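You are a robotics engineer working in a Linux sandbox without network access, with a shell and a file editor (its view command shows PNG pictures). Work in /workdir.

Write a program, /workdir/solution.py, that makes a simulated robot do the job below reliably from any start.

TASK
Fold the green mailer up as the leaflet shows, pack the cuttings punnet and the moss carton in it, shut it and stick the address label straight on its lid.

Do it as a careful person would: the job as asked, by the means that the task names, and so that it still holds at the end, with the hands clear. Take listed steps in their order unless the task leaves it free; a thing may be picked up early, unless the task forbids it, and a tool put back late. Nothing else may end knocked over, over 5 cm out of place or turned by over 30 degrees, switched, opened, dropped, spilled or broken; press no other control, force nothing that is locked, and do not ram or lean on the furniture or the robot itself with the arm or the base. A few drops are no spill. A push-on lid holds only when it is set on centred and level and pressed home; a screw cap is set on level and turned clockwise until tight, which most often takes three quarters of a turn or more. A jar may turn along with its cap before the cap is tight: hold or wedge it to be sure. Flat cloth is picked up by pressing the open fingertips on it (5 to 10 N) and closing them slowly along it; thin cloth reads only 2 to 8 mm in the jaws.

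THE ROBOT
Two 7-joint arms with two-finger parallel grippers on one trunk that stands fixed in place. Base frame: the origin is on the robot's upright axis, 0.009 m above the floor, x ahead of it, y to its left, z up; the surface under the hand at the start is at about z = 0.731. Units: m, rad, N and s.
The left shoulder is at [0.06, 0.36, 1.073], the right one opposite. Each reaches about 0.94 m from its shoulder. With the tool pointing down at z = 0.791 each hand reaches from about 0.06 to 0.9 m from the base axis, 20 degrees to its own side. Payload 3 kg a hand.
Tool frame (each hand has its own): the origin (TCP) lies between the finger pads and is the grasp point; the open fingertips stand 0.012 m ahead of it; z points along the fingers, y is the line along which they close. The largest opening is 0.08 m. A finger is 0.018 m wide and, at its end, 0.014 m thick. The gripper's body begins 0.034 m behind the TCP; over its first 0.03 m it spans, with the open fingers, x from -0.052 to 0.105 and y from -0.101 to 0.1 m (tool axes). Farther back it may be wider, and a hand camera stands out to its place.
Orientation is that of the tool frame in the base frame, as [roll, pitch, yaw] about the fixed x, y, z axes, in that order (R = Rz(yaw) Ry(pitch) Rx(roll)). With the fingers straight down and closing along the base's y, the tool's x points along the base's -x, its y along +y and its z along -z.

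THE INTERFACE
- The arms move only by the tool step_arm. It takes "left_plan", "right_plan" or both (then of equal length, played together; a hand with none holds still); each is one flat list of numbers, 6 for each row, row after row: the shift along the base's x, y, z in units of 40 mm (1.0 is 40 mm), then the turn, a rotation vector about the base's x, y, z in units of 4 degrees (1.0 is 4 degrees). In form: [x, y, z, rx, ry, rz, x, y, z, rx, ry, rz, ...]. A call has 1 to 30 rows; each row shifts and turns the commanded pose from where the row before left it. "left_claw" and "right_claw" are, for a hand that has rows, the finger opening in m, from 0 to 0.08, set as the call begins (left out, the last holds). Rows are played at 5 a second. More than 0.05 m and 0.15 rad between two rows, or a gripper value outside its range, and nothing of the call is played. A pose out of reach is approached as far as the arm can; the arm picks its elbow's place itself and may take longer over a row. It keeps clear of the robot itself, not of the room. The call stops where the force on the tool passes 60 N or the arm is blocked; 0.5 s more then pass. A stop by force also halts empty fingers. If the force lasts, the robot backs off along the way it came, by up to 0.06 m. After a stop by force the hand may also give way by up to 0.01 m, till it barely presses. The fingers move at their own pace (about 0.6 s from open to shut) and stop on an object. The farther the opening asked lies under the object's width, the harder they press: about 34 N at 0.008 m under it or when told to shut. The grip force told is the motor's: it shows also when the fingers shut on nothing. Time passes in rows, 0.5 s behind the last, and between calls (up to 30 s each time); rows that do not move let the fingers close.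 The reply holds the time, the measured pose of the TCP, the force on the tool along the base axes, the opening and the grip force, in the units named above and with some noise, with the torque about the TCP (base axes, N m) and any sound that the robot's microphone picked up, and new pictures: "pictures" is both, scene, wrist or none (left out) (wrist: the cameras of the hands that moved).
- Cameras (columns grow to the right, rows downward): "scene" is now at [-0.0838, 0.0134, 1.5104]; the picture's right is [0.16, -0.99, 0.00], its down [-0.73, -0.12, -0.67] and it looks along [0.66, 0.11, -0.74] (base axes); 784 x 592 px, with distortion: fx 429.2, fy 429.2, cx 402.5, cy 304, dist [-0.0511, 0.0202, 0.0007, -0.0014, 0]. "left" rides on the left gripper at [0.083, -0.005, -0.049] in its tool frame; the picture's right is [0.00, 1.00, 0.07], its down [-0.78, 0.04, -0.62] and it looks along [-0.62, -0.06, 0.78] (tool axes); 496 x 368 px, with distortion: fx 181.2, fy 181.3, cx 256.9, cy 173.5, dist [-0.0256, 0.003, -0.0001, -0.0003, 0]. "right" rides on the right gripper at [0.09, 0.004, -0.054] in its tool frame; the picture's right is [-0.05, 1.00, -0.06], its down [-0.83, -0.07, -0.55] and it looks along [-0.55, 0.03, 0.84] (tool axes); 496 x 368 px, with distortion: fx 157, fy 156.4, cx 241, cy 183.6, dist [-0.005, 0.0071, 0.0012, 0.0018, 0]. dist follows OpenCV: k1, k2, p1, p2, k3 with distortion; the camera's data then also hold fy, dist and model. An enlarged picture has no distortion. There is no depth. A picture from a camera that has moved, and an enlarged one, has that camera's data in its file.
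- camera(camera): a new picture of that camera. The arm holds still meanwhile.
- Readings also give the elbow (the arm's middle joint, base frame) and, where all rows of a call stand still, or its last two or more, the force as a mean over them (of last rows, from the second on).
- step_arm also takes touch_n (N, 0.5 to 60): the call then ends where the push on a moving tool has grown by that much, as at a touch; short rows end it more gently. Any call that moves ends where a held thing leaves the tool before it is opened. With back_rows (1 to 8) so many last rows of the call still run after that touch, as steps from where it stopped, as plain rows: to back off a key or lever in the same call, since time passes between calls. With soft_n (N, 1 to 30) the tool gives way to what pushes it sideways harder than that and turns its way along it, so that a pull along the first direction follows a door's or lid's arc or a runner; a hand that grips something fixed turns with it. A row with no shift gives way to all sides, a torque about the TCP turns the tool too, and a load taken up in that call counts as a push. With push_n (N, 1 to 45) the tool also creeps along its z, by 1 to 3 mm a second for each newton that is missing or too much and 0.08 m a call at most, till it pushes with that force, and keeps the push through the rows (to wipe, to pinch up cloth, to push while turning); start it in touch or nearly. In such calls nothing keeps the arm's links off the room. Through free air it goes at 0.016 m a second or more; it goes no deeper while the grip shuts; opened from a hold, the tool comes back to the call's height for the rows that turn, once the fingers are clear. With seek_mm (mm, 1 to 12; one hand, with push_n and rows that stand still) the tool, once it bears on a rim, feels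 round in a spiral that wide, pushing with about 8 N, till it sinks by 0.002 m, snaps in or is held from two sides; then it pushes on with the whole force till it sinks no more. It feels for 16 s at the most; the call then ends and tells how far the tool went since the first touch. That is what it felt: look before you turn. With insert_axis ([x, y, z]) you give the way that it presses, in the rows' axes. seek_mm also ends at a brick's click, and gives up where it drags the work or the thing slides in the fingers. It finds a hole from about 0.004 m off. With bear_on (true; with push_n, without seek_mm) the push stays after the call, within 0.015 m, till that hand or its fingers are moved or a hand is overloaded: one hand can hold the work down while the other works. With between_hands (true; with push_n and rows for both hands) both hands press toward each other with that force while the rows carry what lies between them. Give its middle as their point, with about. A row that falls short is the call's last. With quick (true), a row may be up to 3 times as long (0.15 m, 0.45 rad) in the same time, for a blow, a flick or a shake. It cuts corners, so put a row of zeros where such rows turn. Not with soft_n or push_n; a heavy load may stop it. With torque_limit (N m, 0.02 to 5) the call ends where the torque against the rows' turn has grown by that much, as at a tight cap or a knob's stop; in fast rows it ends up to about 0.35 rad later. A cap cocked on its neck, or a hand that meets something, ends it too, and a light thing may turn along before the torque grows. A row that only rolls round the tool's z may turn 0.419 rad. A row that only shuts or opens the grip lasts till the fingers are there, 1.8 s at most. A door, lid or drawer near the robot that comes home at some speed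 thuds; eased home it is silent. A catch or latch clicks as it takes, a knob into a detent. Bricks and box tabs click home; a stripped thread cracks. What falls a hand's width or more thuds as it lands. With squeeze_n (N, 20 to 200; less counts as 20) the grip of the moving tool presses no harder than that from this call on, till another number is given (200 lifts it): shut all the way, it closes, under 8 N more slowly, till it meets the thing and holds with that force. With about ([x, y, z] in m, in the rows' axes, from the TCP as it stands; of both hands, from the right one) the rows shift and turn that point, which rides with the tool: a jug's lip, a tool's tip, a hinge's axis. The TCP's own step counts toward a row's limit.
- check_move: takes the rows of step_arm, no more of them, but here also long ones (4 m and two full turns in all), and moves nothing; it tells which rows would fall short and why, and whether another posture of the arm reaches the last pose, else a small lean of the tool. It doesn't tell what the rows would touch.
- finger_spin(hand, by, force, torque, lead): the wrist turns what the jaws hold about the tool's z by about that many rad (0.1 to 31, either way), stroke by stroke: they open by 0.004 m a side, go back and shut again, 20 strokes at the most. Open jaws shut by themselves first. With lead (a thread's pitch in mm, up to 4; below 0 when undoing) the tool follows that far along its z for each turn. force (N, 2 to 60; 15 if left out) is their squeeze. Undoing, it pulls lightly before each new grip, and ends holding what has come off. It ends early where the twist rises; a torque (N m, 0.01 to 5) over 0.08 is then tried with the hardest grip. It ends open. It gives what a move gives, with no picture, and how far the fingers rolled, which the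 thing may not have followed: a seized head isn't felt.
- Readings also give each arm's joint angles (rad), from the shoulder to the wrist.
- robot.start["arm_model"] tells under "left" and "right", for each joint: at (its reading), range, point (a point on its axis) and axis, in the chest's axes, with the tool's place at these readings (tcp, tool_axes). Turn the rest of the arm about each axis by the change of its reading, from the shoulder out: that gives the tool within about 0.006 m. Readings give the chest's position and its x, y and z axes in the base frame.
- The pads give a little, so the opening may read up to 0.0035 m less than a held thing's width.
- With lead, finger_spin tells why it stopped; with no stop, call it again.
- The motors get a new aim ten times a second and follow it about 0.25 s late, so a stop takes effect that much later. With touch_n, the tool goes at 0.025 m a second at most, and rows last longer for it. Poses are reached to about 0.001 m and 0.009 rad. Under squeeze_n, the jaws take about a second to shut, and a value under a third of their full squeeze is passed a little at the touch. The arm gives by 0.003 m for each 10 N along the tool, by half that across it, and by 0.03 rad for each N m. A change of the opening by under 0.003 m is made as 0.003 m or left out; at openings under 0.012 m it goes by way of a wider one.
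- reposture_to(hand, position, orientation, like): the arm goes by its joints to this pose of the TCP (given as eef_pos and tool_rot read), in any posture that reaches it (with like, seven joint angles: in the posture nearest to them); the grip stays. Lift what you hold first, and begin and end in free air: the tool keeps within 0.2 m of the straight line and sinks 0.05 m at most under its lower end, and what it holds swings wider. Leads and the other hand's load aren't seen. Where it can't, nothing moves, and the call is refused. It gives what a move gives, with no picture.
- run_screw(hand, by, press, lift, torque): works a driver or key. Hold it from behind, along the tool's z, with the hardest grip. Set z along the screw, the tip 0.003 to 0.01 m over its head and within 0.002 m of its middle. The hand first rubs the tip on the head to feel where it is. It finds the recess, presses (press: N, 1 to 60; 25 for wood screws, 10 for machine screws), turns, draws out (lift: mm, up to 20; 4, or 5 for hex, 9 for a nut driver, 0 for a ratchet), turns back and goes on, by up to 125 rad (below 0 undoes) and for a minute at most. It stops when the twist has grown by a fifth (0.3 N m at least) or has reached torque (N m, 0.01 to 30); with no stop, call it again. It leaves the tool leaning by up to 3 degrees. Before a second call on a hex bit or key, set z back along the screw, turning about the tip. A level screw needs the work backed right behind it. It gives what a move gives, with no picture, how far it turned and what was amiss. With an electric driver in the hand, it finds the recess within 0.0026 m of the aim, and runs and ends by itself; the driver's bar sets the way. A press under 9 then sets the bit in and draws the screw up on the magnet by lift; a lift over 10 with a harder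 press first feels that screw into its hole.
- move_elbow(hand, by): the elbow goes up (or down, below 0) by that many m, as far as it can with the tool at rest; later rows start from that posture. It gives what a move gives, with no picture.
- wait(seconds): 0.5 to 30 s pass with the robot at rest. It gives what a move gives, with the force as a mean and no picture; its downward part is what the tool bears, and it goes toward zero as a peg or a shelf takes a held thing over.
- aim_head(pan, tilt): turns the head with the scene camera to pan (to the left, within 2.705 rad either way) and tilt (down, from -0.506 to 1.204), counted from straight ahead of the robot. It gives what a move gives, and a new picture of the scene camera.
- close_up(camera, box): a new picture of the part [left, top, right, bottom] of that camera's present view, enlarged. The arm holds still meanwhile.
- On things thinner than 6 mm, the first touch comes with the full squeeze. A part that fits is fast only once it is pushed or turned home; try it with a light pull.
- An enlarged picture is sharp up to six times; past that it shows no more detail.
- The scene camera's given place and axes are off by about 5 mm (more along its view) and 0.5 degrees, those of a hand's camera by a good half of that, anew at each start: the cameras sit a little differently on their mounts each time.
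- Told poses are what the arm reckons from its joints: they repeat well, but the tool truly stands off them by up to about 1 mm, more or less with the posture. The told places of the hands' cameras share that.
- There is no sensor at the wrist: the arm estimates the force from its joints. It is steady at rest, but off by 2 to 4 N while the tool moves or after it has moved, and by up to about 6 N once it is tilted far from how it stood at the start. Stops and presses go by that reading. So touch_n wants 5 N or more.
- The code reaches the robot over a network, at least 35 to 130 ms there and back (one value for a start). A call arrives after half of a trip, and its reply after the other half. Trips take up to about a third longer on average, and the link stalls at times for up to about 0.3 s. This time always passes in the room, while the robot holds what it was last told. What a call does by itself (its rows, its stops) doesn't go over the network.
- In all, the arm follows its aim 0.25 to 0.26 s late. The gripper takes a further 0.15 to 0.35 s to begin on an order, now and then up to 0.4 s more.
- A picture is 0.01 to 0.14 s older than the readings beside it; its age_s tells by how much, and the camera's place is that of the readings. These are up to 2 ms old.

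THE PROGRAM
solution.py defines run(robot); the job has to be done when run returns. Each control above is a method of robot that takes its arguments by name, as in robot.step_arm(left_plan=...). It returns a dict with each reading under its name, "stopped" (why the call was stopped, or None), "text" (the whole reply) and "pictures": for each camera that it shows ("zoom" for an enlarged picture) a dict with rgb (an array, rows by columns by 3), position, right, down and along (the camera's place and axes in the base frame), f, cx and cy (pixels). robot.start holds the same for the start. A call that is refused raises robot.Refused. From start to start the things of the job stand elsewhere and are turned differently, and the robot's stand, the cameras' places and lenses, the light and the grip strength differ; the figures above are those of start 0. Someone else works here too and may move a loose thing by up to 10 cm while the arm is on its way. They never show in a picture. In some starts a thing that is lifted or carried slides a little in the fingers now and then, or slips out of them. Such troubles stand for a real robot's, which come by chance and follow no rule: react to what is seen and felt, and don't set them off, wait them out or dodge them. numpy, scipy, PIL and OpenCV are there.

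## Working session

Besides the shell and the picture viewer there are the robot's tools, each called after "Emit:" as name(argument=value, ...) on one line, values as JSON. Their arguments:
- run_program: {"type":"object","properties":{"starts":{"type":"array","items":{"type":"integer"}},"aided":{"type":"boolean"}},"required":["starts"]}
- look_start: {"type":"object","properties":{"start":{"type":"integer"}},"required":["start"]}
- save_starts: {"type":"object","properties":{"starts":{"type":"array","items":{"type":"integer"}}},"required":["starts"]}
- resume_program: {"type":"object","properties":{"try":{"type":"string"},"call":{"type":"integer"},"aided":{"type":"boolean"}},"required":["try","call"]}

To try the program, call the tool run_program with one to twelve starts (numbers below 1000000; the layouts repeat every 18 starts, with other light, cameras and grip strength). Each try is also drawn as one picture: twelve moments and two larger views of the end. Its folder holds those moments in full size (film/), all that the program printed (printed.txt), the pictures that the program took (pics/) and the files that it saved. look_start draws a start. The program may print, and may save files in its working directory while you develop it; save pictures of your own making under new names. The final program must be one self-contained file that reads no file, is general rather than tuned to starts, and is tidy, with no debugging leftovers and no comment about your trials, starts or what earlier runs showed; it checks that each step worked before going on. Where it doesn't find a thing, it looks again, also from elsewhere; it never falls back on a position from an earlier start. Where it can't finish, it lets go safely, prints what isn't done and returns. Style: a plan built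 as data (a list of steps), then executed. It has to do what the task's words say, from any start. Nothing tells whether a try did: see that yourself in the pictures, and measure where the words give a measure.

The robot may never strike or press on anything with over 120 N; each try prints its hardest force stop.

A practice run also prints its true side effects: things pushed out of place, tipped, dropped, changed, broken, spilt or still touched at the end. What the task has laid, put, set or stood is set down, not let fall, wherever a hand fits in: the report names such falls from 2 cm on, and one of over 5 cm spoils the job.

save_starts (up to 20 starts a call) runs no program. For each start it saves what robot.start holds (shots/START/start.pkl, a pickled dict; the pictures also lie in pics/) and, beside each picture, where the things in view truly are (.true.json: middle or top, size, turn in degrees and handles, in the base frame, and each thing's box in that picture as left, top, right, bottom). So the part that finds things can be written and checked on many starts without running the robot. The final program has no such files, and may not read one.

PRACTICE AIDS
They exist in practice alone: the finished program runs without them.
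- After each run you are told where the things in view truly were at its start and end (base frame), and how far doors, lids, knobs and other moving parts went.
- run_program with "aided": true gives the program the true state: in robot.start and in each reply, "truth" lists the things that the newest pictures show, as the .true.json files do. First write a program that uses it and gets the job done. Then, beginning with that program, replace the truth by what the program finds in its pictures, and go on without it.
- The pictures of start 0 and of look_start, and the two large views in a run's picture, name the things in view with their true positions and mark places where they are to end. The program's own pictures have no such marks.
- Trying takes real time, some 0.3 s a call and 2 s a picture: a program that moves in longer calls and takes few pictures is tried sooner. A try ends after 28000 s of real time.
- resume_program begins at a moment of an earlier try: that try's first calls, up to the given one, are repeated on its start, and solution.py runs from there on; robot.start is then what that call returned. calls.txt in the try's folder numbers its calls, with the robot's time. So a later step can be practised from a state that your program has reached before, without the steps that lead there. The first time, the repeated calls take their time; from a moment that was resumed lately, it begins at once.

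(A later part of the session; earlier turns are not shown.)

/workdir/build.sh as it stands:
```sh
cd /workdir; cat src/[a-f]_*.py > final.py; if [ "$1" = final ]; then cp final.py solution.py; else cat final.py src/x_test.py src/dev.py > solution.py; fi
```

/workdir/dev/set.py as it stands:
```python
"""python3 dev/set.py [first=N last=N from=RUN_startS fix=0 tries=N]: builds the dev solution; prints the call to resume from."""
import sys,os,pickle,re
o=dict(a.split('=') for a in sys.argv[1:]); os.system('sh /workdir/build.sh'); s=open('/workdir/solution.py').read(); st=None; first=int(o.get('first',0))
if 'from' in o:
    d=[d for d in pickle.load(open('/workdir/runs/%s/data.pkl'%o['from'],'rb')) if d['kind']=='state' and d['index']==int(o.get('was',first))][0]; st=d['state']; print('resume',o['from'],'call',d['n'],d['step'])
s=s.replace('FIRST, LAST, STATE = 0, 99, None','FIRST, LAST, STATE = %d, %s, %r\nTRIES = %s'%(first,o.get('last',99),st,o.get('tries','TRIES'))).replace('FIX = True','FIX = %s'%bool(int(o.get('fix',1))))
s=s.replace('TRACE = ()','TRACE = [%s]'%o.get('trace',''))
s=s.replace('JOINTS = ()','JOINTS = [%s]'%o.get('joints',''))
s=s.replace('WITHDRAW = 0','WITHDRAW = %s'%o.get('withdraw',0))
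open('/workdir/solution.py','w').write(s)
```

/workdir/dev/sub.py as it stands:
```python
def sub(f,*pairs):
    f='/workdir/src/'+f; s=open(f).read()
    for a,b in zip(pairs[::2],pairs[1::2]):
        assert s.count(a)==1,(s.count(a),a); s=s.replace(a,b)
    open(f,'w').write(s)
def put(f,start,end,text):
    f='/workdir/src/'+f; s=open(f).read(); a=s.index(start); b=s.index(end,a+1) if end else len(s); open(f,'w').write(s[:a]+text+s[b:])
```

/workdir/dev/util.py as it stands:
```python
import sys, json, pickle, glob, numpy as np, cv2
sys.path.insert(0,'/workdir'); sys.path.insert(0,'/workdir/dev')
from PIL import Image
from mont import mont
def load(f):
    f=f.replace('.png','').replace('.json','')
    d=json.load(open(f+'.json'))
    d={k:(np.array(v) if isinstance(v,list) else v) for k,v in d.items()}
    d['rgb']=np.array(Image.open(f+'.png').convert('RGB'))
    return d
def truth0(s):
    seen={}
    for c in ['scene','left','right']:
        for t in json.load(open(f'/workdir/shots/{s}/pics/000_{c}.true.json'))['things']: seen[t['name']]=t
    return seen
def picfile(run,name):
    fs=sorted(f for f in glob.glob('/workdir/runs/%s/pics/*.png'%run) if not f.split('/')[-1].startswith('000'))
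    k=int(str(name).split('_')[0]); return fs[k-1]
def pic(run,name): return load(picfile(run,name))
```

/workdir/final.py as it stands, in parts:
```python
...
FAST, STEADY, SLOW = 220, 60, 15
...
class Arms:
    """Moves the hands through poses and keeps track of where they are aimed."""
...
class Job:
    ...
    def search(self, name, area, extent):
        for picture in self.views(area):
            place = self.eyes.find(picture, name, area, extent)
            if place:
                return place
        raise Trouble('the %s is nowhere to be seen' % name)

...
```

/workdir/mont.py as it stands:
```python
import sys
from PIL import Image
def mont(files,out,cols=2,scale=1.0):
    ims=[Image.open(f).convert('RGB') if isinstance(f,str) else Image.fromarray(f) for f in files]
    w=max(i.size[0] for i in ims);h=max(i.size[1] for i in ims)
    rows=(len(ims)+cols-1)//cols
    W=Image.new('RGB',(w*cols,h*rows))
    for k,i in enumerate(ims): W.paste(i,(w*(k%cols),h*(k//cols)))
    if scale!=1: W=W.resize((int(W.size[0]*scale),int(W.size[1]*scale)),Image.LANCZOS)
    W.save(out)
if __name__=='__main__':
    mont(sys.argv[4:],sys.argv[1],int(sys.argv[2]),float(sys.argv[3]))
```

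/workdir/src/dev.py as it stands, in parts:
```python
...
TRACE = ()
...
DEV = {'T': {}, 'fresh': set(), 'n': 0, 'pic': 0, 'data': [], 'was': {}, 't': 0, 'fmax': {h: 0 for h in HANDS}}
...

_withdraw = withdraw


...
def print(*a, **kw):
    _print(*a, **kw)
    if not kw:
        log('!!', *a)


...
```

```bash
cd /workdir; ls runs | tail -4
sed -n '/^130 /,/^161 /p' runs/053_start115/log.txt | cut -c1-110; python3 - <<'E'
import pickle,json,numpy as np
for r in ('053_start115','047_start7'):
    last={}
    for d in pickle.load(open('runs/%s/data.pkl'%r,'rb')):
        for k in ('pane holder','post holder','label feeder','cuttings punnet','moss carton')+(('green mailer',) if 120<d['n']<200 else ()):
            t=d['T'].get(k)
            if t and d['n']<200:
                v=np.r_[np.array(t['centre'][:2])*1000,t['yaw']].round()
                if k not in last or abs(v-last[k]).max()>3: print(r[:3],d['n'],k,v, t['size'] if k not in last else ''); last[k]=v
E
```

```text
052_start123
053_start109
053_start115
053_start117
130 182s   look 045 0.81 d=0.4,-0.3,-0.1 
131 184s   q step [ 0.8   0.77  0.08  1.88 -1.1   0.1   0.44]
132 190s   > right hand out of reach, approached as far as the arm can: row 24 (row 24: the arm would meet the
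132 190s   q step [ 0.49  0.68  0.31  1.76 -0.85  0.29 -0.05]
132 190s !! Could not crease the front and back walls: a pose is out of reach for the right hand
133 190s   > right hand out of reach, approached as far as the arm can: row 1 (row 1: the arm would meet the o
133 190s !! The right hand is hindered: a pose is out of reach for the right hand
143 210s   q step [-0.39 -0.26  0.07  2.23  0.02  1.18 -0.33]
144 212s   q step [-0.33  0.28  0.1   2.14 -0.04  0.72 -0.33]
145 214s   q step [ 0.02  0.79  0.16  1.58 -0.1   1.45  0.09]
146 215s   q step [ 0.02  0.86  0.16  1.56 -0.1   1.4   0.09]
147 217s   q step [ 0.02  0.88  0.16  1.54 -0.1   1.4   0.09]
148 218s   q step [-0.54 -0.35  0.33  2.29  0.11  1.19 -0.27]
149 222s   q step [ 0.    0.46  0.67  2.   -0.41  0.81 -0.53]
152 222s   look 048 0.82 d=-0.2,-0.7,-0.4 fw=36 bw=21 
153 228s   q step [ 0.03  0.87  0.16  1.43 -0.1   1.51  0.08]
154 230s   q step [-0.29  0.26  0.08  2.18 -0.03  0.71 -0.33]
155 232s   q step [-0.26  0.3   0.04  2.12 -0.02  0.72 -0.11]
156 234s   q step [-0.04  0.43  0.67  2.05 -0.39  0.78 -0.56]
157 235s   q step [ 0.04  0.74  0.61  1.54 -0.48  1.   -0.88]
158 236s   q step [-0.04  1.02  0.74  1.54 -0.37  0.62 -1.  ]
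159 238s   q step [ 0.08  1.05  0.62  1.47 -0.42  0.64 -0.92]
160 240s   > stopped in row 6 (right hand): the force on the tool passed its limit 
160 240s   q step [ 0.08  1.1   0.62  1.45 -0.42  0.62 -0.94]
160 240s !! Could not crease the front and back walls: stopped in row 6 (right hand): the force on the tool pa
171 259s   q step [-0.52 -0.34  0.23  2.29  0.08  1.18 -0.32]
172 260s   q step [-0.47  0.31  0.25  2.12 -0.11  0.72 -0.05]
173 262s   q step [-0.11  1.    0.31  1.24 -0.11  1.59  0.28]
174 264s   q step [-0.1   1.06  0.3   1.22 -0.11  1.55  0.27]
175 265s   q step [-0.09  1.08  0.29  1.2  -0.11  1.55  0.27]
176 266s   q step [-0.56 -0.36  0.34  2.3   0.13  1.18 -0.29]
177 270s   q step [ 0.03  0.74  0.61  1.55 -0.48  1.   -0.88]
180 270s   look 051 0.83 d=0.0,-1.4,-0.3 
181 273s   q step [-0.07  1.11  0.29  1.02 -0.11  1.69  0.26]
182 275s   q step [-0.45  0.42  0.26  1.96 -0.14  0.79 -0.02]
183 276s   q step [-0.47  0.32  0.26  2.11 -0.12  0.73 -0.04]
184 278s   q step [ 0.03  0.74  0.61  1.56 -0.47  1.   -0.88]
185 279s   q step [ 0.03  0.74  0.61  1.54 -0.48  1.01 -0.89]
186 281s   q step [-0.03  1.01  0.73  1.54 -0.34  0.62 -1.03]
187 282s   q step [ 0.01  1.11  0.68  1.49 -0.36  0.57 -1.05]
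188 284s   q step [ 0.01  1.13  0.68  1.48 -0.36  0.56 -1.06]
191 284s   look 054 0.87 d=1.0,-0.8,-0.0 
191 284s STEP 7 raise the back wall | before: 22 34
196 287s   look 057 0.87 d=1.0,-0.7,-0.1 
197 291s   > left hand out of reach, approached as far as the arm can: row 8 (row 8: the arm is stretched; sho
197 291s !! Could not raise the back wall: a pose is out of reach for the left hand
198 293s   > left hand out of reach, approached as far as the arm can: row 4 (row 4: the arm is stretched; sho
198 293s !! The left hand is hindered: a pose is out of reach for the left hand
217 324s   look 060 0.86 d=0.3,-0.7,-0.1 
218 328s   > left hand out of reach, approached as far as the arm can: row 8 (row 8: the arm is stretched; sho
218 328s !! Could not raise the back wall: a pose is out of reach for the left hand
219 330s   > left hand out of reach, approached as far as the arm can: row 4 (row 4: the arm is stretched; sho
219 330s !! The left hand is hindered: a pose is out of reach for the left hand
239 363s   look 063 0.87 d=1.0,-0.6,-0.2 
240 367s   > left hand out of reach, approached as far as the arm can: row 8 (row 8: the arm is stretched; sho
240 367s !! Could not raise the back wall: a pose is out of reach for the left hand
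241 368s   > left hand out of reach, approached as far as the arm can: row 5 (row 5: the arm is stretched; sho
241 368s !! The left hand is hindered: a pose is out of reach for the left hand
260 398s   look 066 0.87 d=0.1,-0.9,-0.1 
261 402s   > left hand out of reach, approached as far as the arm can: row 8 (row 8: the arm is stretched; sho
261 402s !! Could not raise the back wall: a pose is out of reach for the left hand
262 403s   > left hand out of reach, approached as far as the arm can: row 4 (row 4: the arm is stretched; sho
262 403s !! The left hand is hindered: a pose is out of reach for the left hand
271 423s !! Not done: raise the back wall, raise the front wall, fold the right ears in, fold the left ears in
271 423s END
053 5 pane holder [ 489. -552.  -68.] [0.08, 0.14, 0.024]
053 5 post holder [ 630. -503.  -96.] [0.144, 0.048, 0.026]
053 5 label feeder [ 683. -123. -100.] [0.12, 0.118, 0.075]
053 5 cuttings punnet [ 530. -154. -137.] [0.115, 0.046, 0.022]
053 5 moss carton [ 512. -287.   88.] [0.1, 0.04, 0.017]
053 30 cuttings punnet [ 599. -254.  -80.] 
053 30 moss carton [ 508. -313.   74.] 
053 45 moss carton [ 592. -379.   66.] 
053 123 green mailer [578. 243. -98.] [0.176, 0.103, 0.003]
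053 152 green mailer [636. 236. -85.] 
053 180 label feeder [ 682. -129.  -98.] 
047 5 pane holder [ 452. -505.  -87.] [0.074, 0.13, 0.022]
047 5 post holder [ 630. -503.  -96.] [0.134, 0.045, 0.024]
047 5 label feeder [ 683. -123. -100.] [0.12, 0.118, 0.075]
047 5 cuttings punnet [ 530. -154. -137.] [0.115, 0.046, 0.022]
047 5 moss carton [ 512. -287.   88.] [0.099, 0.04, 0.017]
047 125 green mailer [577. 225. -99.] [0.176, 0.103, 0.003]
047 174 green mailer [582. 227. -98.] 
```

```bash
cd /workdir; python3 - <<'E'
import sys; sys.path.insert(0,'dev')
from util import *
fs=['runs/052_start115/pics/%s.png'%k for k in('021_scene','044_right','064_right','118_scene')]
mont([cv2.resize(np.array(Image.open(f).convert('RGB')),(640,480)) for f in fs],'/tmp/m.png',2,1)
E
```

```text
(no output)
```

View /tmp/m.png

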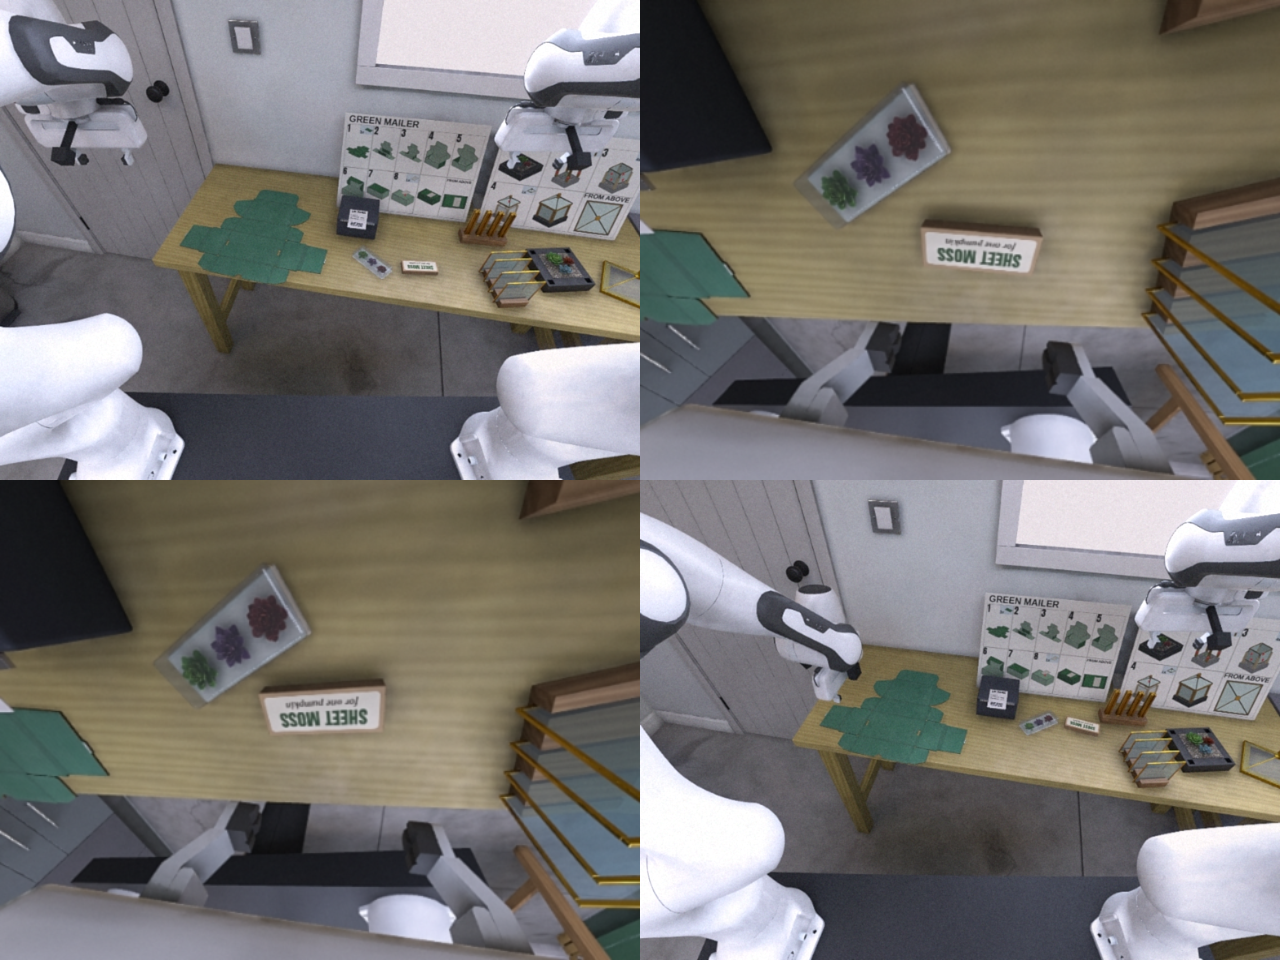

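```bash
cd /workdir; sed -n '31,42p' runs/052_start115/calls.txt | tr '\n' ';'; echo; sed -n '/^36 /,/^45 /p' runs/053_start115/log.txt | cut -c1-80; echo; sed -n '/STEP 9/,/STEP 10/p' runs/053_start109/log.txt | cut -c1-80 | head -22; python3 - <<'E'
import sys; sys.path.insert(0,'dev')
from sub import *
sub('dev.py',"_withdraw = withdraw\n","""_go = Arms.go


def dev_go(self, hand, *path, **kw):
    if DEV.get('index') in TRACE and DEV['index'] < 5 and kw.get('speed') == STEADY and len(path) > 3:
        for i in range(0, len(path), 3):
            _go(self, hand, *path[i:i + 3], **kw)
    else:
        return _go(self, hand, *path, **kw)


Arms.go = dev_go
_withdraw = withdraw
""")
E
python3 dev/set.py first=4 last=4 from=053_start117 fix=0 tries=1 trace=4
```

```text
31 54.2 s step_arm;32 59.0 s step_arm;33 59.0 s camera;34 60.1 s step_arm;35 61.1 s step_arm;36 61.2 s camera;37 64.6 s step_arm;38 66.4 s step_arm;39 67.4 s step_arm;40 70.2 s step_arm;41 71.8 s step_arm;42 73.0 s step_arm;
36 64s   find carton 012_right True [ 1. -0.] -1
37 68s   q step [ 0.22  0.4  -0.27  2.44 -1.71 -0.03 -1.18]
38 70s   q step [ 0.2   0.43 -0.25  2.41 -1.78 -0.03 -1.1 ]
39 71s   q step [ 0.19  0.43 -0.24  2.41 -1.8  -0.02 -1.09]
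40 76s   q step [-0.54  0.57  0.45  2.22 -0.56  0.46 -2.43]
41 77s   q step [-0.6   0.48  0.52  2.25 -0.48  0.52 -2.48]
42 78s   q step [-0.7   0.31  0.66  2.27 -0.31  0.65 -2.6 ]
43 80s   q step [-0.7   0.31  0.66  2.27 -0.31  0.65 -2.6 ]
44 80s   q step [-0.66  0.38  0.61  2.26 -0.39  0.6  -2.55]
45 80s   find carton 013_right True [2. 1.] -1

156 255s STEP 9 fold the right ears in | before: 31 13
157 258s   q step [ 0.62  0.06  0.05  2.52  0.    0.57 -0.71]
158 261s   q step [ 0.67  0.07 -0.02  2.5   0.    0.56  1.36]
161 261s   look 054 0.72 d=0.1,-0.5,0.5 lbe=-8(0) 
162 265s   q step [0.44 0.63 0.23 2.12 1.97 0.42 0.45]
163 266s   q step [0.46 0.66 0.24 2.07 1.98 0.39 0.47]
164 268s   q step [0.47 0.66 0.24 2.07 1.98 0.39 0.47]
165 271s   q step [0.5  0.65 0.26 2.1  2.18 0.47 0.31]
167 278s   q step [0.46 0.61 0.24 2.15 2.06 0.41 0.4 ]
168 279s   q step [0.58 0.52 0.26 2.31 2.41 0.44 0.16]
169 280s   q step [0.61 0.56 0.26 2.26 2.42 0.42 0.16]
170 284s   q step [0.53 0.63 0.26 2.14 2.27 0.48 0.24]
172 290s   q step [0.49 0.57 0.26 2.22 2.19 0.42 0.3 ]
173 292s   q step [0.47 0.59 0.26 2.19 2.11 0.41 0.35]
174 293s   q step [0.51 0.64 0.26 2.1  2.12 0.38 0.37]
175 295s   q step [0.51 0.64 0.26 2.11 2.14 0.39 0.36]
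176 297s   q step [0.51 0.7  0.27 2.02 2.23 0.52 0.27]
178 310s   q step [0.49 0.66 0.26 2.1  2.2  0.48 0.29]
179 312s   q step [0.43 0.4  0.32 2.29 1.96 0.37 0.57]
182 312s   look 057 0.71 d=-1.5,-0.5,-0.3 fw=70? bw=67? lbe=-8(0) rfe=89 rbe=91 
182 312s STEP 10 fold the left ears in | before: 29 6
resume 053_start117 call 30 bring the mailer to the edge
```

Emit:
resume_program(try="053_start117", call=30, aided=true)

```text
start 117: the program ran to its end; ended at 97 s after 56 calls; force stops 0; side effects: none; picture: runs/054_start117/film.png
truly, at the start (base frame, m): green mailer middle [0.603, 0.159, 0.744], turned 151.0 degrees; cuttings punnet middle [0.427, -0.384, 0.753], turned 6.0 degrees; green mailer inside top [0.601, 0.156, 0.745], turned 151.0 degrees; moss carton middle [0.389, -0.173, 0.75], turned 57.0 degrees; address label middle [0.472, -0.237, 0.818], turned -121.0 degrees; label feeder middle [0.51, -0.26, 0.78], turned -121.0 degrees; mailer leaflet middle [0.698, -0.364, 0.884], turned -94.0 degrees; green mailer front wall middle [0.643, 0.232, 0.744], turned to 0.0 degrees (shut 90.0, open 0.0); green mailer left outer wall middle [0.708, 0.101, 0.744], turned to -0.0 degrees (shut 90.0, open 0.0); green mailer back wall middle [0.562, 0.087, 0.744], turned to -0.0 degrees (shut 90.0, open 0.0); green mailer left front ear middle [0.736, 0.178, 0.744], turned to -0.0 degrees (shut 90.0, open 0.0); green mailer left back ear middle [0.657, 0.036, 0.744], turned to 0.0 degrees (shut 90.0, open 0.0); green mailer left wall top middle [0.738, 0.084, 0.744], turned to -0.0 degrees (shut 90.0, open 0.0); green mailer right outer wall middle [0.498, 0.217, 0.744], turned to -0.0 degrees (shut 90.0, open 0.0); green mailer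 right front ear middle [0.548, 0.283, 0.744], turned to -0.0 degrees (shut 90.0, open 0.0); green mailer tuck flap middle [0.485, -0.053, 0.744], turned to -0.0 degrees (shut 90.0, open 0.0)
truly, at the end (base frame, m): green mailer middle [0.491, 0.191, 0.744], turned -161.0 degrees; cuttings punnet middle [0.427, -0.384, 0.753], turned 6.0 degrees; green mailer inside top [0.492, 0.187, 0.745], turned -161.0 degrees; moss carton middle [0.356, -0.165, 0.75], turned 81.0 degrees; address label middle [0.472, -0.237, 0.818], turned -121.0 degrees; corner post middle [0.546, -0.58, 0.808], turned -94.0 degrees; mailer leaflet middle [0.698, -0.364, 0.884], turned -94.0 degrees; clear pane middle [0.448, -0.567, 0.797], turned -66.0 degrees; clear pane middle [0.419, -0.58, 0.797], turned -66.0 degrees; corner post middle [0.544, -0.616, 0.808], turned -94.0 degrees; clear pane middle [0.383, -0.596, 0.797], turned -66.0 degrees; corner post middle [0.541, -0.652, 0.808], turned -94.0 degrees; label feeder middle [0.51, -0.26, 0.78], turned -121.0 degrees; clear pane middle [0.35, -0.611, 0.797], turned -66.0 degrees; corner post middle [0.539, -0.687, 0.808], turned -94.0 degrees; green mailer left front ear middle [0.565, 0.304, 0.744], turned to 0.0 degrees (shut 90.0, open 0.0)
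truly, parts that move: green mailer front wall turns from 90 (shut) to 0 (open) degrees: 0 at the start, 0 to 0 on the way, 0 at the end; green mailer left outer wall turns from 90 (shut) to 0 (open) degrees: -0 at the start, -0 to -0 on the way, 0 at the end; green mailer back wall turns from 90 (shut) to 0 (open) degrees: -0 at the start, -0 to -0 on the way, -0 at the end; green mailer left front ear turns from 90 (shut) to 0 (open) degrees: -0 at the start, -0 to -0 on the way, 0 at the end; green mailer left back ear turns from 90 (shut) to 0 (open) degrees: 0 at the start, 0 to 0 on the way, 0 at the end; green mailer left wall top turns from 90 (shut) to 0 (open) degrees: -0 at the start, -0 to -0 on the way, 0 at the end; green mailer right outer wall turns from 90 (shut) to 0 (open) degrees: -0 at the start, -0.1 to -0 on the way, 0 at the end; green mailer right front ear turns from 90 (shut) to 0 (open) degrees: -0 at the start, -0 to -0 on the way, 0 at the end
Could not bring the mailer to the edge: the mailer does not look as it should
Not done: bring the mailer to the edge, tune the cameras, crease the front and back walls, raise the back wall, raise the front wall, fold the right ears in, fold the left ears in, set the back wall upright, roll the right wall in, roll the left wall in, fold the left wing, turn the box back, fold the right wing, draw the box near, fold the tuck flap, pack the punnet, pack the carton, shut the lid, set the box clear, stick the label on, press the label down.
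```

```bash
cd /workdir; cut -c1-100 runs/054_start117/log.txt | sed 's/ o[-0-9,]*//' | head -36
```

```text
1 50s STEP 4 bring the mailer to the edge | before: 0 0
4 51s p1 r 56,405,258 g76 F1,-3,-1
7 54s p3 r -200,573,368 g80 F2,-1,0
10 57s p5 l 120,0,129 g80 F2,0,0
13 57s   look 007 0.88 d=-0.2,-0.2,0.1 
16 59s p10 l 120,0,10 g72 F1,1,0
19 61s p12 l 120,0,3 g72 F3,1,1
22 62s p14 l 120,0,3 g72 F10,5,18
25 64s p16 l 142,37,3 g72 F-7,-4,11 box=17,1,1,7,0
28 66s p18 l 174,87,3 g72 F-5,-7,13 box=60,7,1,20,0
31 68s p20 l 156,117,3 g71 F11,-5,20 box=67,5,1,26,0
34 70s p22 l 150,136,3 g72 F1,-7,14 box=83,7,1,33,0
37 72s p24 l 145,160,3 g72 F4,-7,16 box=108,17,1,44,0
40 73s p26 l 133,176,3 g72 F5,-8,16 box=114,25,1,48,0
43 74s p28 l 134,179,43 g72 F1,0,1
46 75s p30 l 135,179,129 g72 F2,1,-1
49 75s   look 032 0.21 d=-33.5,21.1,-41.9 FAILED
49 75s !! Could not bring the mailer to the edge: the mailer does not look as it should
56 97s !! Not done: bring the mailer to the edge, tune the cameras, crease the front and back walls,
56 97s END
```

```bash
cd /workdir && wc -l src/*.py && cat src/a_motion.py src/c_bench.py
```

```text
  206 src/a_motion.py
  314 src/b_vision.py
   74 src/c_bench.py
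  320 src/d_job.py
  199 src/dev.py
  571 src/e_steps.py
   68 src/f_plan.py
    0 src/x_test.py
 1752 total
"""Fold the mailer, pack the punnet and the carton in it, shut it and label it.

Lengths are in mm and angles in degrees; the robot's own units appear only where it is called.
The mailer's frame has its origin under the middle of the base, x to the right and y toward the lid.
A hand's pose is the middle of its fingertips' ends, with the tool's axes.
"""
import heapq
import itertools
import re
from collections import namedtuple

import cv2
import numpy as np
from scipy import ndimage
from scipy.optimize import least_squares
from scipy.spatial.transform import Rotation

HANDS = ('left', 'right')
SIDE = {'left': -1, 'right': 1}
OTHER = {'left': 'right', 'right': 'left'}
ROLL_MIDDLE, ROLL_RANGE = {'left': 125, 'right': -100}, 120
TIP_AHEAD = 12.0
FAST, STEADY, SLOW = 220, 60, 15


class Trouble(Exception):
    """A step did not have the effect that it should have."""


# ---------------------------------------------------------------- geometry

def vec(*values):
    return np.array(values, float)


def unit(v):
    return np.asarray(v, float) / np.linalg.norm(v)


def heading(angle):
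    return vec(np.cos(np.radians(angle)), np.sin(np.radians(angle)))


def azimuth(v):
    return np.degrees(np.arctan2(v[1], v[0]))


def wrapped(angle, middle=0, period=360):
    return (angle - middle + period / 2) % period + middle - period / 2


def turn(axis, angle):
    return Rotation.from_euler(axis, angle, degrees=True).as_matrix()


def spin(vector):
    return cv2.Rodrigues(np.radians(vec(*vector)))[0]


def spin_of(matrix):
    return Rotation.from_matrix(matrix).as_rotvec(degrees=True)


def sweep(first, last, step=6):
    return np.linspace(first, last, int(abs(last - first) / step) + 2)


def tool(camera, lean_x=0, lean_y=0):
    """Axes of a tool that points down, its camera at this azimuth and its wrist leaning toward +x and +y."""
    return turn('x', -lean_y) @ turn('y', lean_x) @ turn('z', camera) @ np.diag([1.0, -1.0, -1.0])


def upright(hand, axes):
    """The same tool with its lean taken out, as far as the wrist can roll."""
    camera = azimuth(Rotation.align_vectors([[0, 0, -1]], [axes[:, 2]])[0].apply(axes[:, 0].copy()))
    return tool(ROLL_MIDDLE[hand] + np.clip(wrapped(camera - ROLL_MIDDLE[hand], -40 * SIDE[hand]), -ROLL_RANGE, ROLL_RANGE))


def shifted(pose, by):
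    return pose[0] + by, pose[1]


def raised(pose, by):
    return shifted(pose, vec(0, 0, by))


def backed(pose, by):
    return shifted(pose, -by * pose[1][:, 2])


class Frame:
    """A level frame."""

    def __init__(self, origin, yaw):
        self.origin, self.yaw = np.array(origin, float), float(yaw)
        self.axes = turn('z', self.yaw)

    def world(self, points):
        return self.origin + np.asarray(points, float) @ self.axes.T

    def local(self, points):
        return (np.asarray(points, float) - self.origin) @ self.axes

    def pose(self, x, y, z, axes):
        return self.world([x, y, z]), self.axes @ axes

    def moved(self, x=0, y=0, z=0, yaw=0):
        return Frame(self.world([x, y, z]), self.yaw + yaw)


# ---------------------------------------------------------------- the arms

class Arms:
    """Moves the hands through poses and keeps track of where they are aimed."""

    def __init__(self, robot, readings):
        self.robot, self.readings = robot, readings
        self.heard = ''
        self.resync()

    def resync(self):
        self.aim = {hand: self.pose(hand) for hand in HANDS}

    def pose(self, hand):
        axes = Rotation.from_euler('xyz', self.readings[hand + '_tool_rot']).as_matrix()
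        return 1000 * vec(*self.readings[hand + '_eef_pos']) + TIP_AHEAD * axes[:, 2], axes

    def opening(self, hand):
        return 1000 * self.readings[hand + '_opening']

    def wait(self, seconds):
        self.readings = self.robot.wait(seconds=seconds)

    def rows(self, paths, speed):
        """Cuts the hands' paths into rows, so that they pass their poses together."""
        poses = {hand: [self.aim[hand]] for hand in paths}
        for i in range(max(map(len, paths.values()))):
            legs = {}
            for hand, path in paths.items():
                (place, axes), goal = poses[hand][-1], path[min(i, len(path) - 1)]
                legs[hand] = place, axes, goal[0] - place, spin_of(goal[1] @ axes.T)
            count = max(max(np.linalg.norm(shift) / (speed / 5), np.linalg.norm(twist) / 8, 0.1)
                        for _, _, shift, twist in legs.values())
            for part in np.linspace(0, 1, int(np.ceil(count - 1e-6)) + 1)[1:]:
                for hand, (place, axes, shift, twist) in legs.items():
                    poses[hand].append((place + part * shift, spin(part * twist) @ axes))
        return poses

    def move(self, paths, speed=FAST, jaws=None, carrying=False, **options):
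        """Plays the paths. Tells whether a touch ended them; any stop also ends the other hand's press."""
        while any(paths.values()):
            poses = self.rows(paths, speed)
            call = {hand + '_claw': opening / 1000 for hand, opening in (jaws or {}).items()}
            for hand in paths:
                part = [backed(pose, TIP_AHEAD) for pose in poses[hand][:31]]
                call[hand + '_plan'] = [float(value) for a, b in zip(part, part[1:])
                                        for value in (*(b[0] - a[0]) / 40, *spin_of(b[1] @ a[1].T) / 4)]
            self.readings = self.robot.step_arm(**call, **options)
            self.aim.update({hand: poses[hand][:31][-1] for hand in paths})
            stop, text, played = self.readings['stopped'], self.readings['text'], 31
            self.heard += text + '\n'
            if stop:
                self.resync()
                if 'left the tool' in stop and not carrying:
                    row = re.search(r'row (\d+)', stop)
                    played = int(row.group(1)) if row else len(part) - 1
                elif 'touch_n' in options and 'limit' not in stop and 'left the tool' not in stop:
                    return True
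                else:
                    raise Trouble(stop)
            short = [hand for hand in paths if hand + ' hand out of reach' in text]
            if short:
                self.aim.update({hand: self.pose(hand) for hand in short})
                raise Trouble('a pose is out of reach for the %s hand' % short[0])
            paths = {hand: poses[hand][played:] for hand in paths}
        return False

    def go(self, hand, *path, speed=FAST, jaws=None, **options):
        return self.move({hand: path}, speed, None if jaws is None else {hand: jaws}, **options)

    def grip(self, hand, opening, **options):
        self.go(hand, *[self.aim[hand]] * 4, jaws=opening, **options)
        return self.opening(hand)

    def flight(self, hand, goal):
        """A straight path between upright poses on which the wrist rolls the way round that its joint allows."""
        ends = [np.r_[place, wrapped(azimuth(axes[:, 0]), ROLL_MIDDLE[hand])] for place, axes in (self.aim[hand], goal)]
        change = ends[1] - ends[0]
        count = int(max(np.linalg.norm(change[:3]) / 43, abs(change[3]) / 7.9)) + 2
        return [(end[:3], tool(end[3])) for end in np.linspace(*ends, count)[1:]]

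    def untwist(self, hand):
        """Brings the elbow back over the line from the shoulder to the hand, if it has wandered off."""
        joints = vec(*self.readings[hand + '_joint angles'])
        if abs(joints[2]) > 0.7 or abs(joints[4]) > 0.7:
            like = [joints[0] + joints[2], 0.2, 0, joints[3], 0, 0.7, joints[6] + joints[4]]
            place, axes = backed(self.aim[hand], TIP_AHEAD)
            self.readings = self.robot.reposture_to(hand=hand, position=(place / 1000).tolist(), like=like,
                                                    orientation=Rotation.from_matrix(axes).as_euler('xyz').tolist())
            self.aim[hand] = self.pose(hand)

    def touch_down(self, hand, depth):
        """Lowers the hand till it touches something, and gives its pose there."""
        if not self.go(hand, raised(self.aim[hand], -depth), speed=10, touch_n=6):
            raise Trouble('the %s hand felt nothing under it' % hand)
        return self.pose(hand)


# ---------------------------------------------------------------- room on the table

def rim(*outlines):
    return np.vstack([along(outline, 12)[0] for outline in outlines])


def gap(a, b):
    return np.linalg.norm((a.origin - b.origin)[:2])


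# Seen from above: the body of an upright hand, and how far the folding reaches low down and at the feeder's height.
HAND_BODY = rim(oblong(-23, 23, -102, 102), oblong(-52, 105, -15, 15))
LOW_REACH = [oblong(-275, 272, -100, 60), oblong(-145, 145, -130, 285)]
HIGH_REACH = rim(oblong(0, 245, -141, 141), oblong(0, 286, -60, 60), oblong(0, 355, -80, -5), oblong(-135, 135, 0, 275))


class Bench:
    """A map of the table, in the frame of its front left corner, with all that is not bare top or a thing of the job."""

    FIRST, GRAIN = vec(-300, -300), 3

    def __init__(self, eyes, picture, frame, things):
        self.frame = frame
        points = self.FIRST + self.GRAIN * grid(np.arange(520), np.arange(320))
        view = cv2.GaussianBlur(eyes.top_view(picture, frame, points), (0, 0), 1)
        ground, eye = eyes.ground(picture, frame.world([600, 200, 0])), frame.local(picture.place)
        odd = (bareness(view, ground) < 0.4) | (view[..., 1] < 0.55 * ground[1])
        self.clutter = (odd & (points > (15, 10)).all(axis=2)).astype(np.uint8)
        self.clutter[(points < 200).all(axis=2)] = 0
        known = np.zeros_like(self.clutter)
        for name, place in things.items():
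            for outline, _ in LOOKS[name].shapes:
                foot = frame.local(place.world(level(outline)))
                top = eye + (foot - eye) * eye[2] / (eye[2] - LOOKS[name].height)
                paint(known, cv2.convexHull(self.cells(frame, np.vstack([foot, top])[:, :2]))[:, 0], 1)
        self.clutter[ndimage.distance_transform_edt(known == 0) < 22 / self.GRAIN] = 0
        self.clutter = cv2.morphologyEx(self.clutter, cv2.MORPH_OPEN, np.ones((4, 4)))

    def cells(self, frame, points):
        return ((self.frame.local(frame.world(level(points)))[:, :2] - self.FIRST) / self.GRAIN).astype(np.float32)

    def inset(self, frame, points):
        """How far each of these points lies within the table's front and left edges."""
        return self.frame.local(frame.world(level(points)))[:, :2].min(axis=1)

    def clearance(self, shapes):
        """A function that tells how far points of a frame are from the clutter and from these (frame, outline) shapes."""
        mask = self.clutter.copy()
        for frame, outline in shapes:
            paint(mask, self.cells(frame, outline), 1)
        distance = self.GRAIN * (ndimage.distance_transform_edt(mask == 0) - ndimage.distance_transform_edt(mask))
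        return lambda frame, points: sample(distance, self.cells(frame, points)[None]).min()


def route(start, toll, remaining, step, twist):
    """The cheapest chain of frames from this one to one where nothing remains; toll tells what passing a frame costs."""
    queue, seen = [(0, 0, [(0, 0, 0)])], {(0, 0, 0)}

    def frame(cell):
        return start.moved(step * cell[0], step * cell[1], 0, twist * cell[2])

    while len(seen) < 40000:
        _, cost, chain = heapq.heappop(queue)
        if remaining(frame(chain[-1])) <= 0:
            return [frame(cell) for cell in chain]
        for move in itertools.product((-1, 0, 1), repeat=3):
            cell = tuple(a + b for a, b in zip(chain[-1], move))
            if cell not in seen:
                seen.add(cell)
                total = cost + step * np.linalg.norm(move) * (1 + toll(frame(cell)))
                heapq.heappush(queue, (total + remaining(frame(cell)), total, chain + [cell]))
    raise Trouble('there is no room on the table')
```

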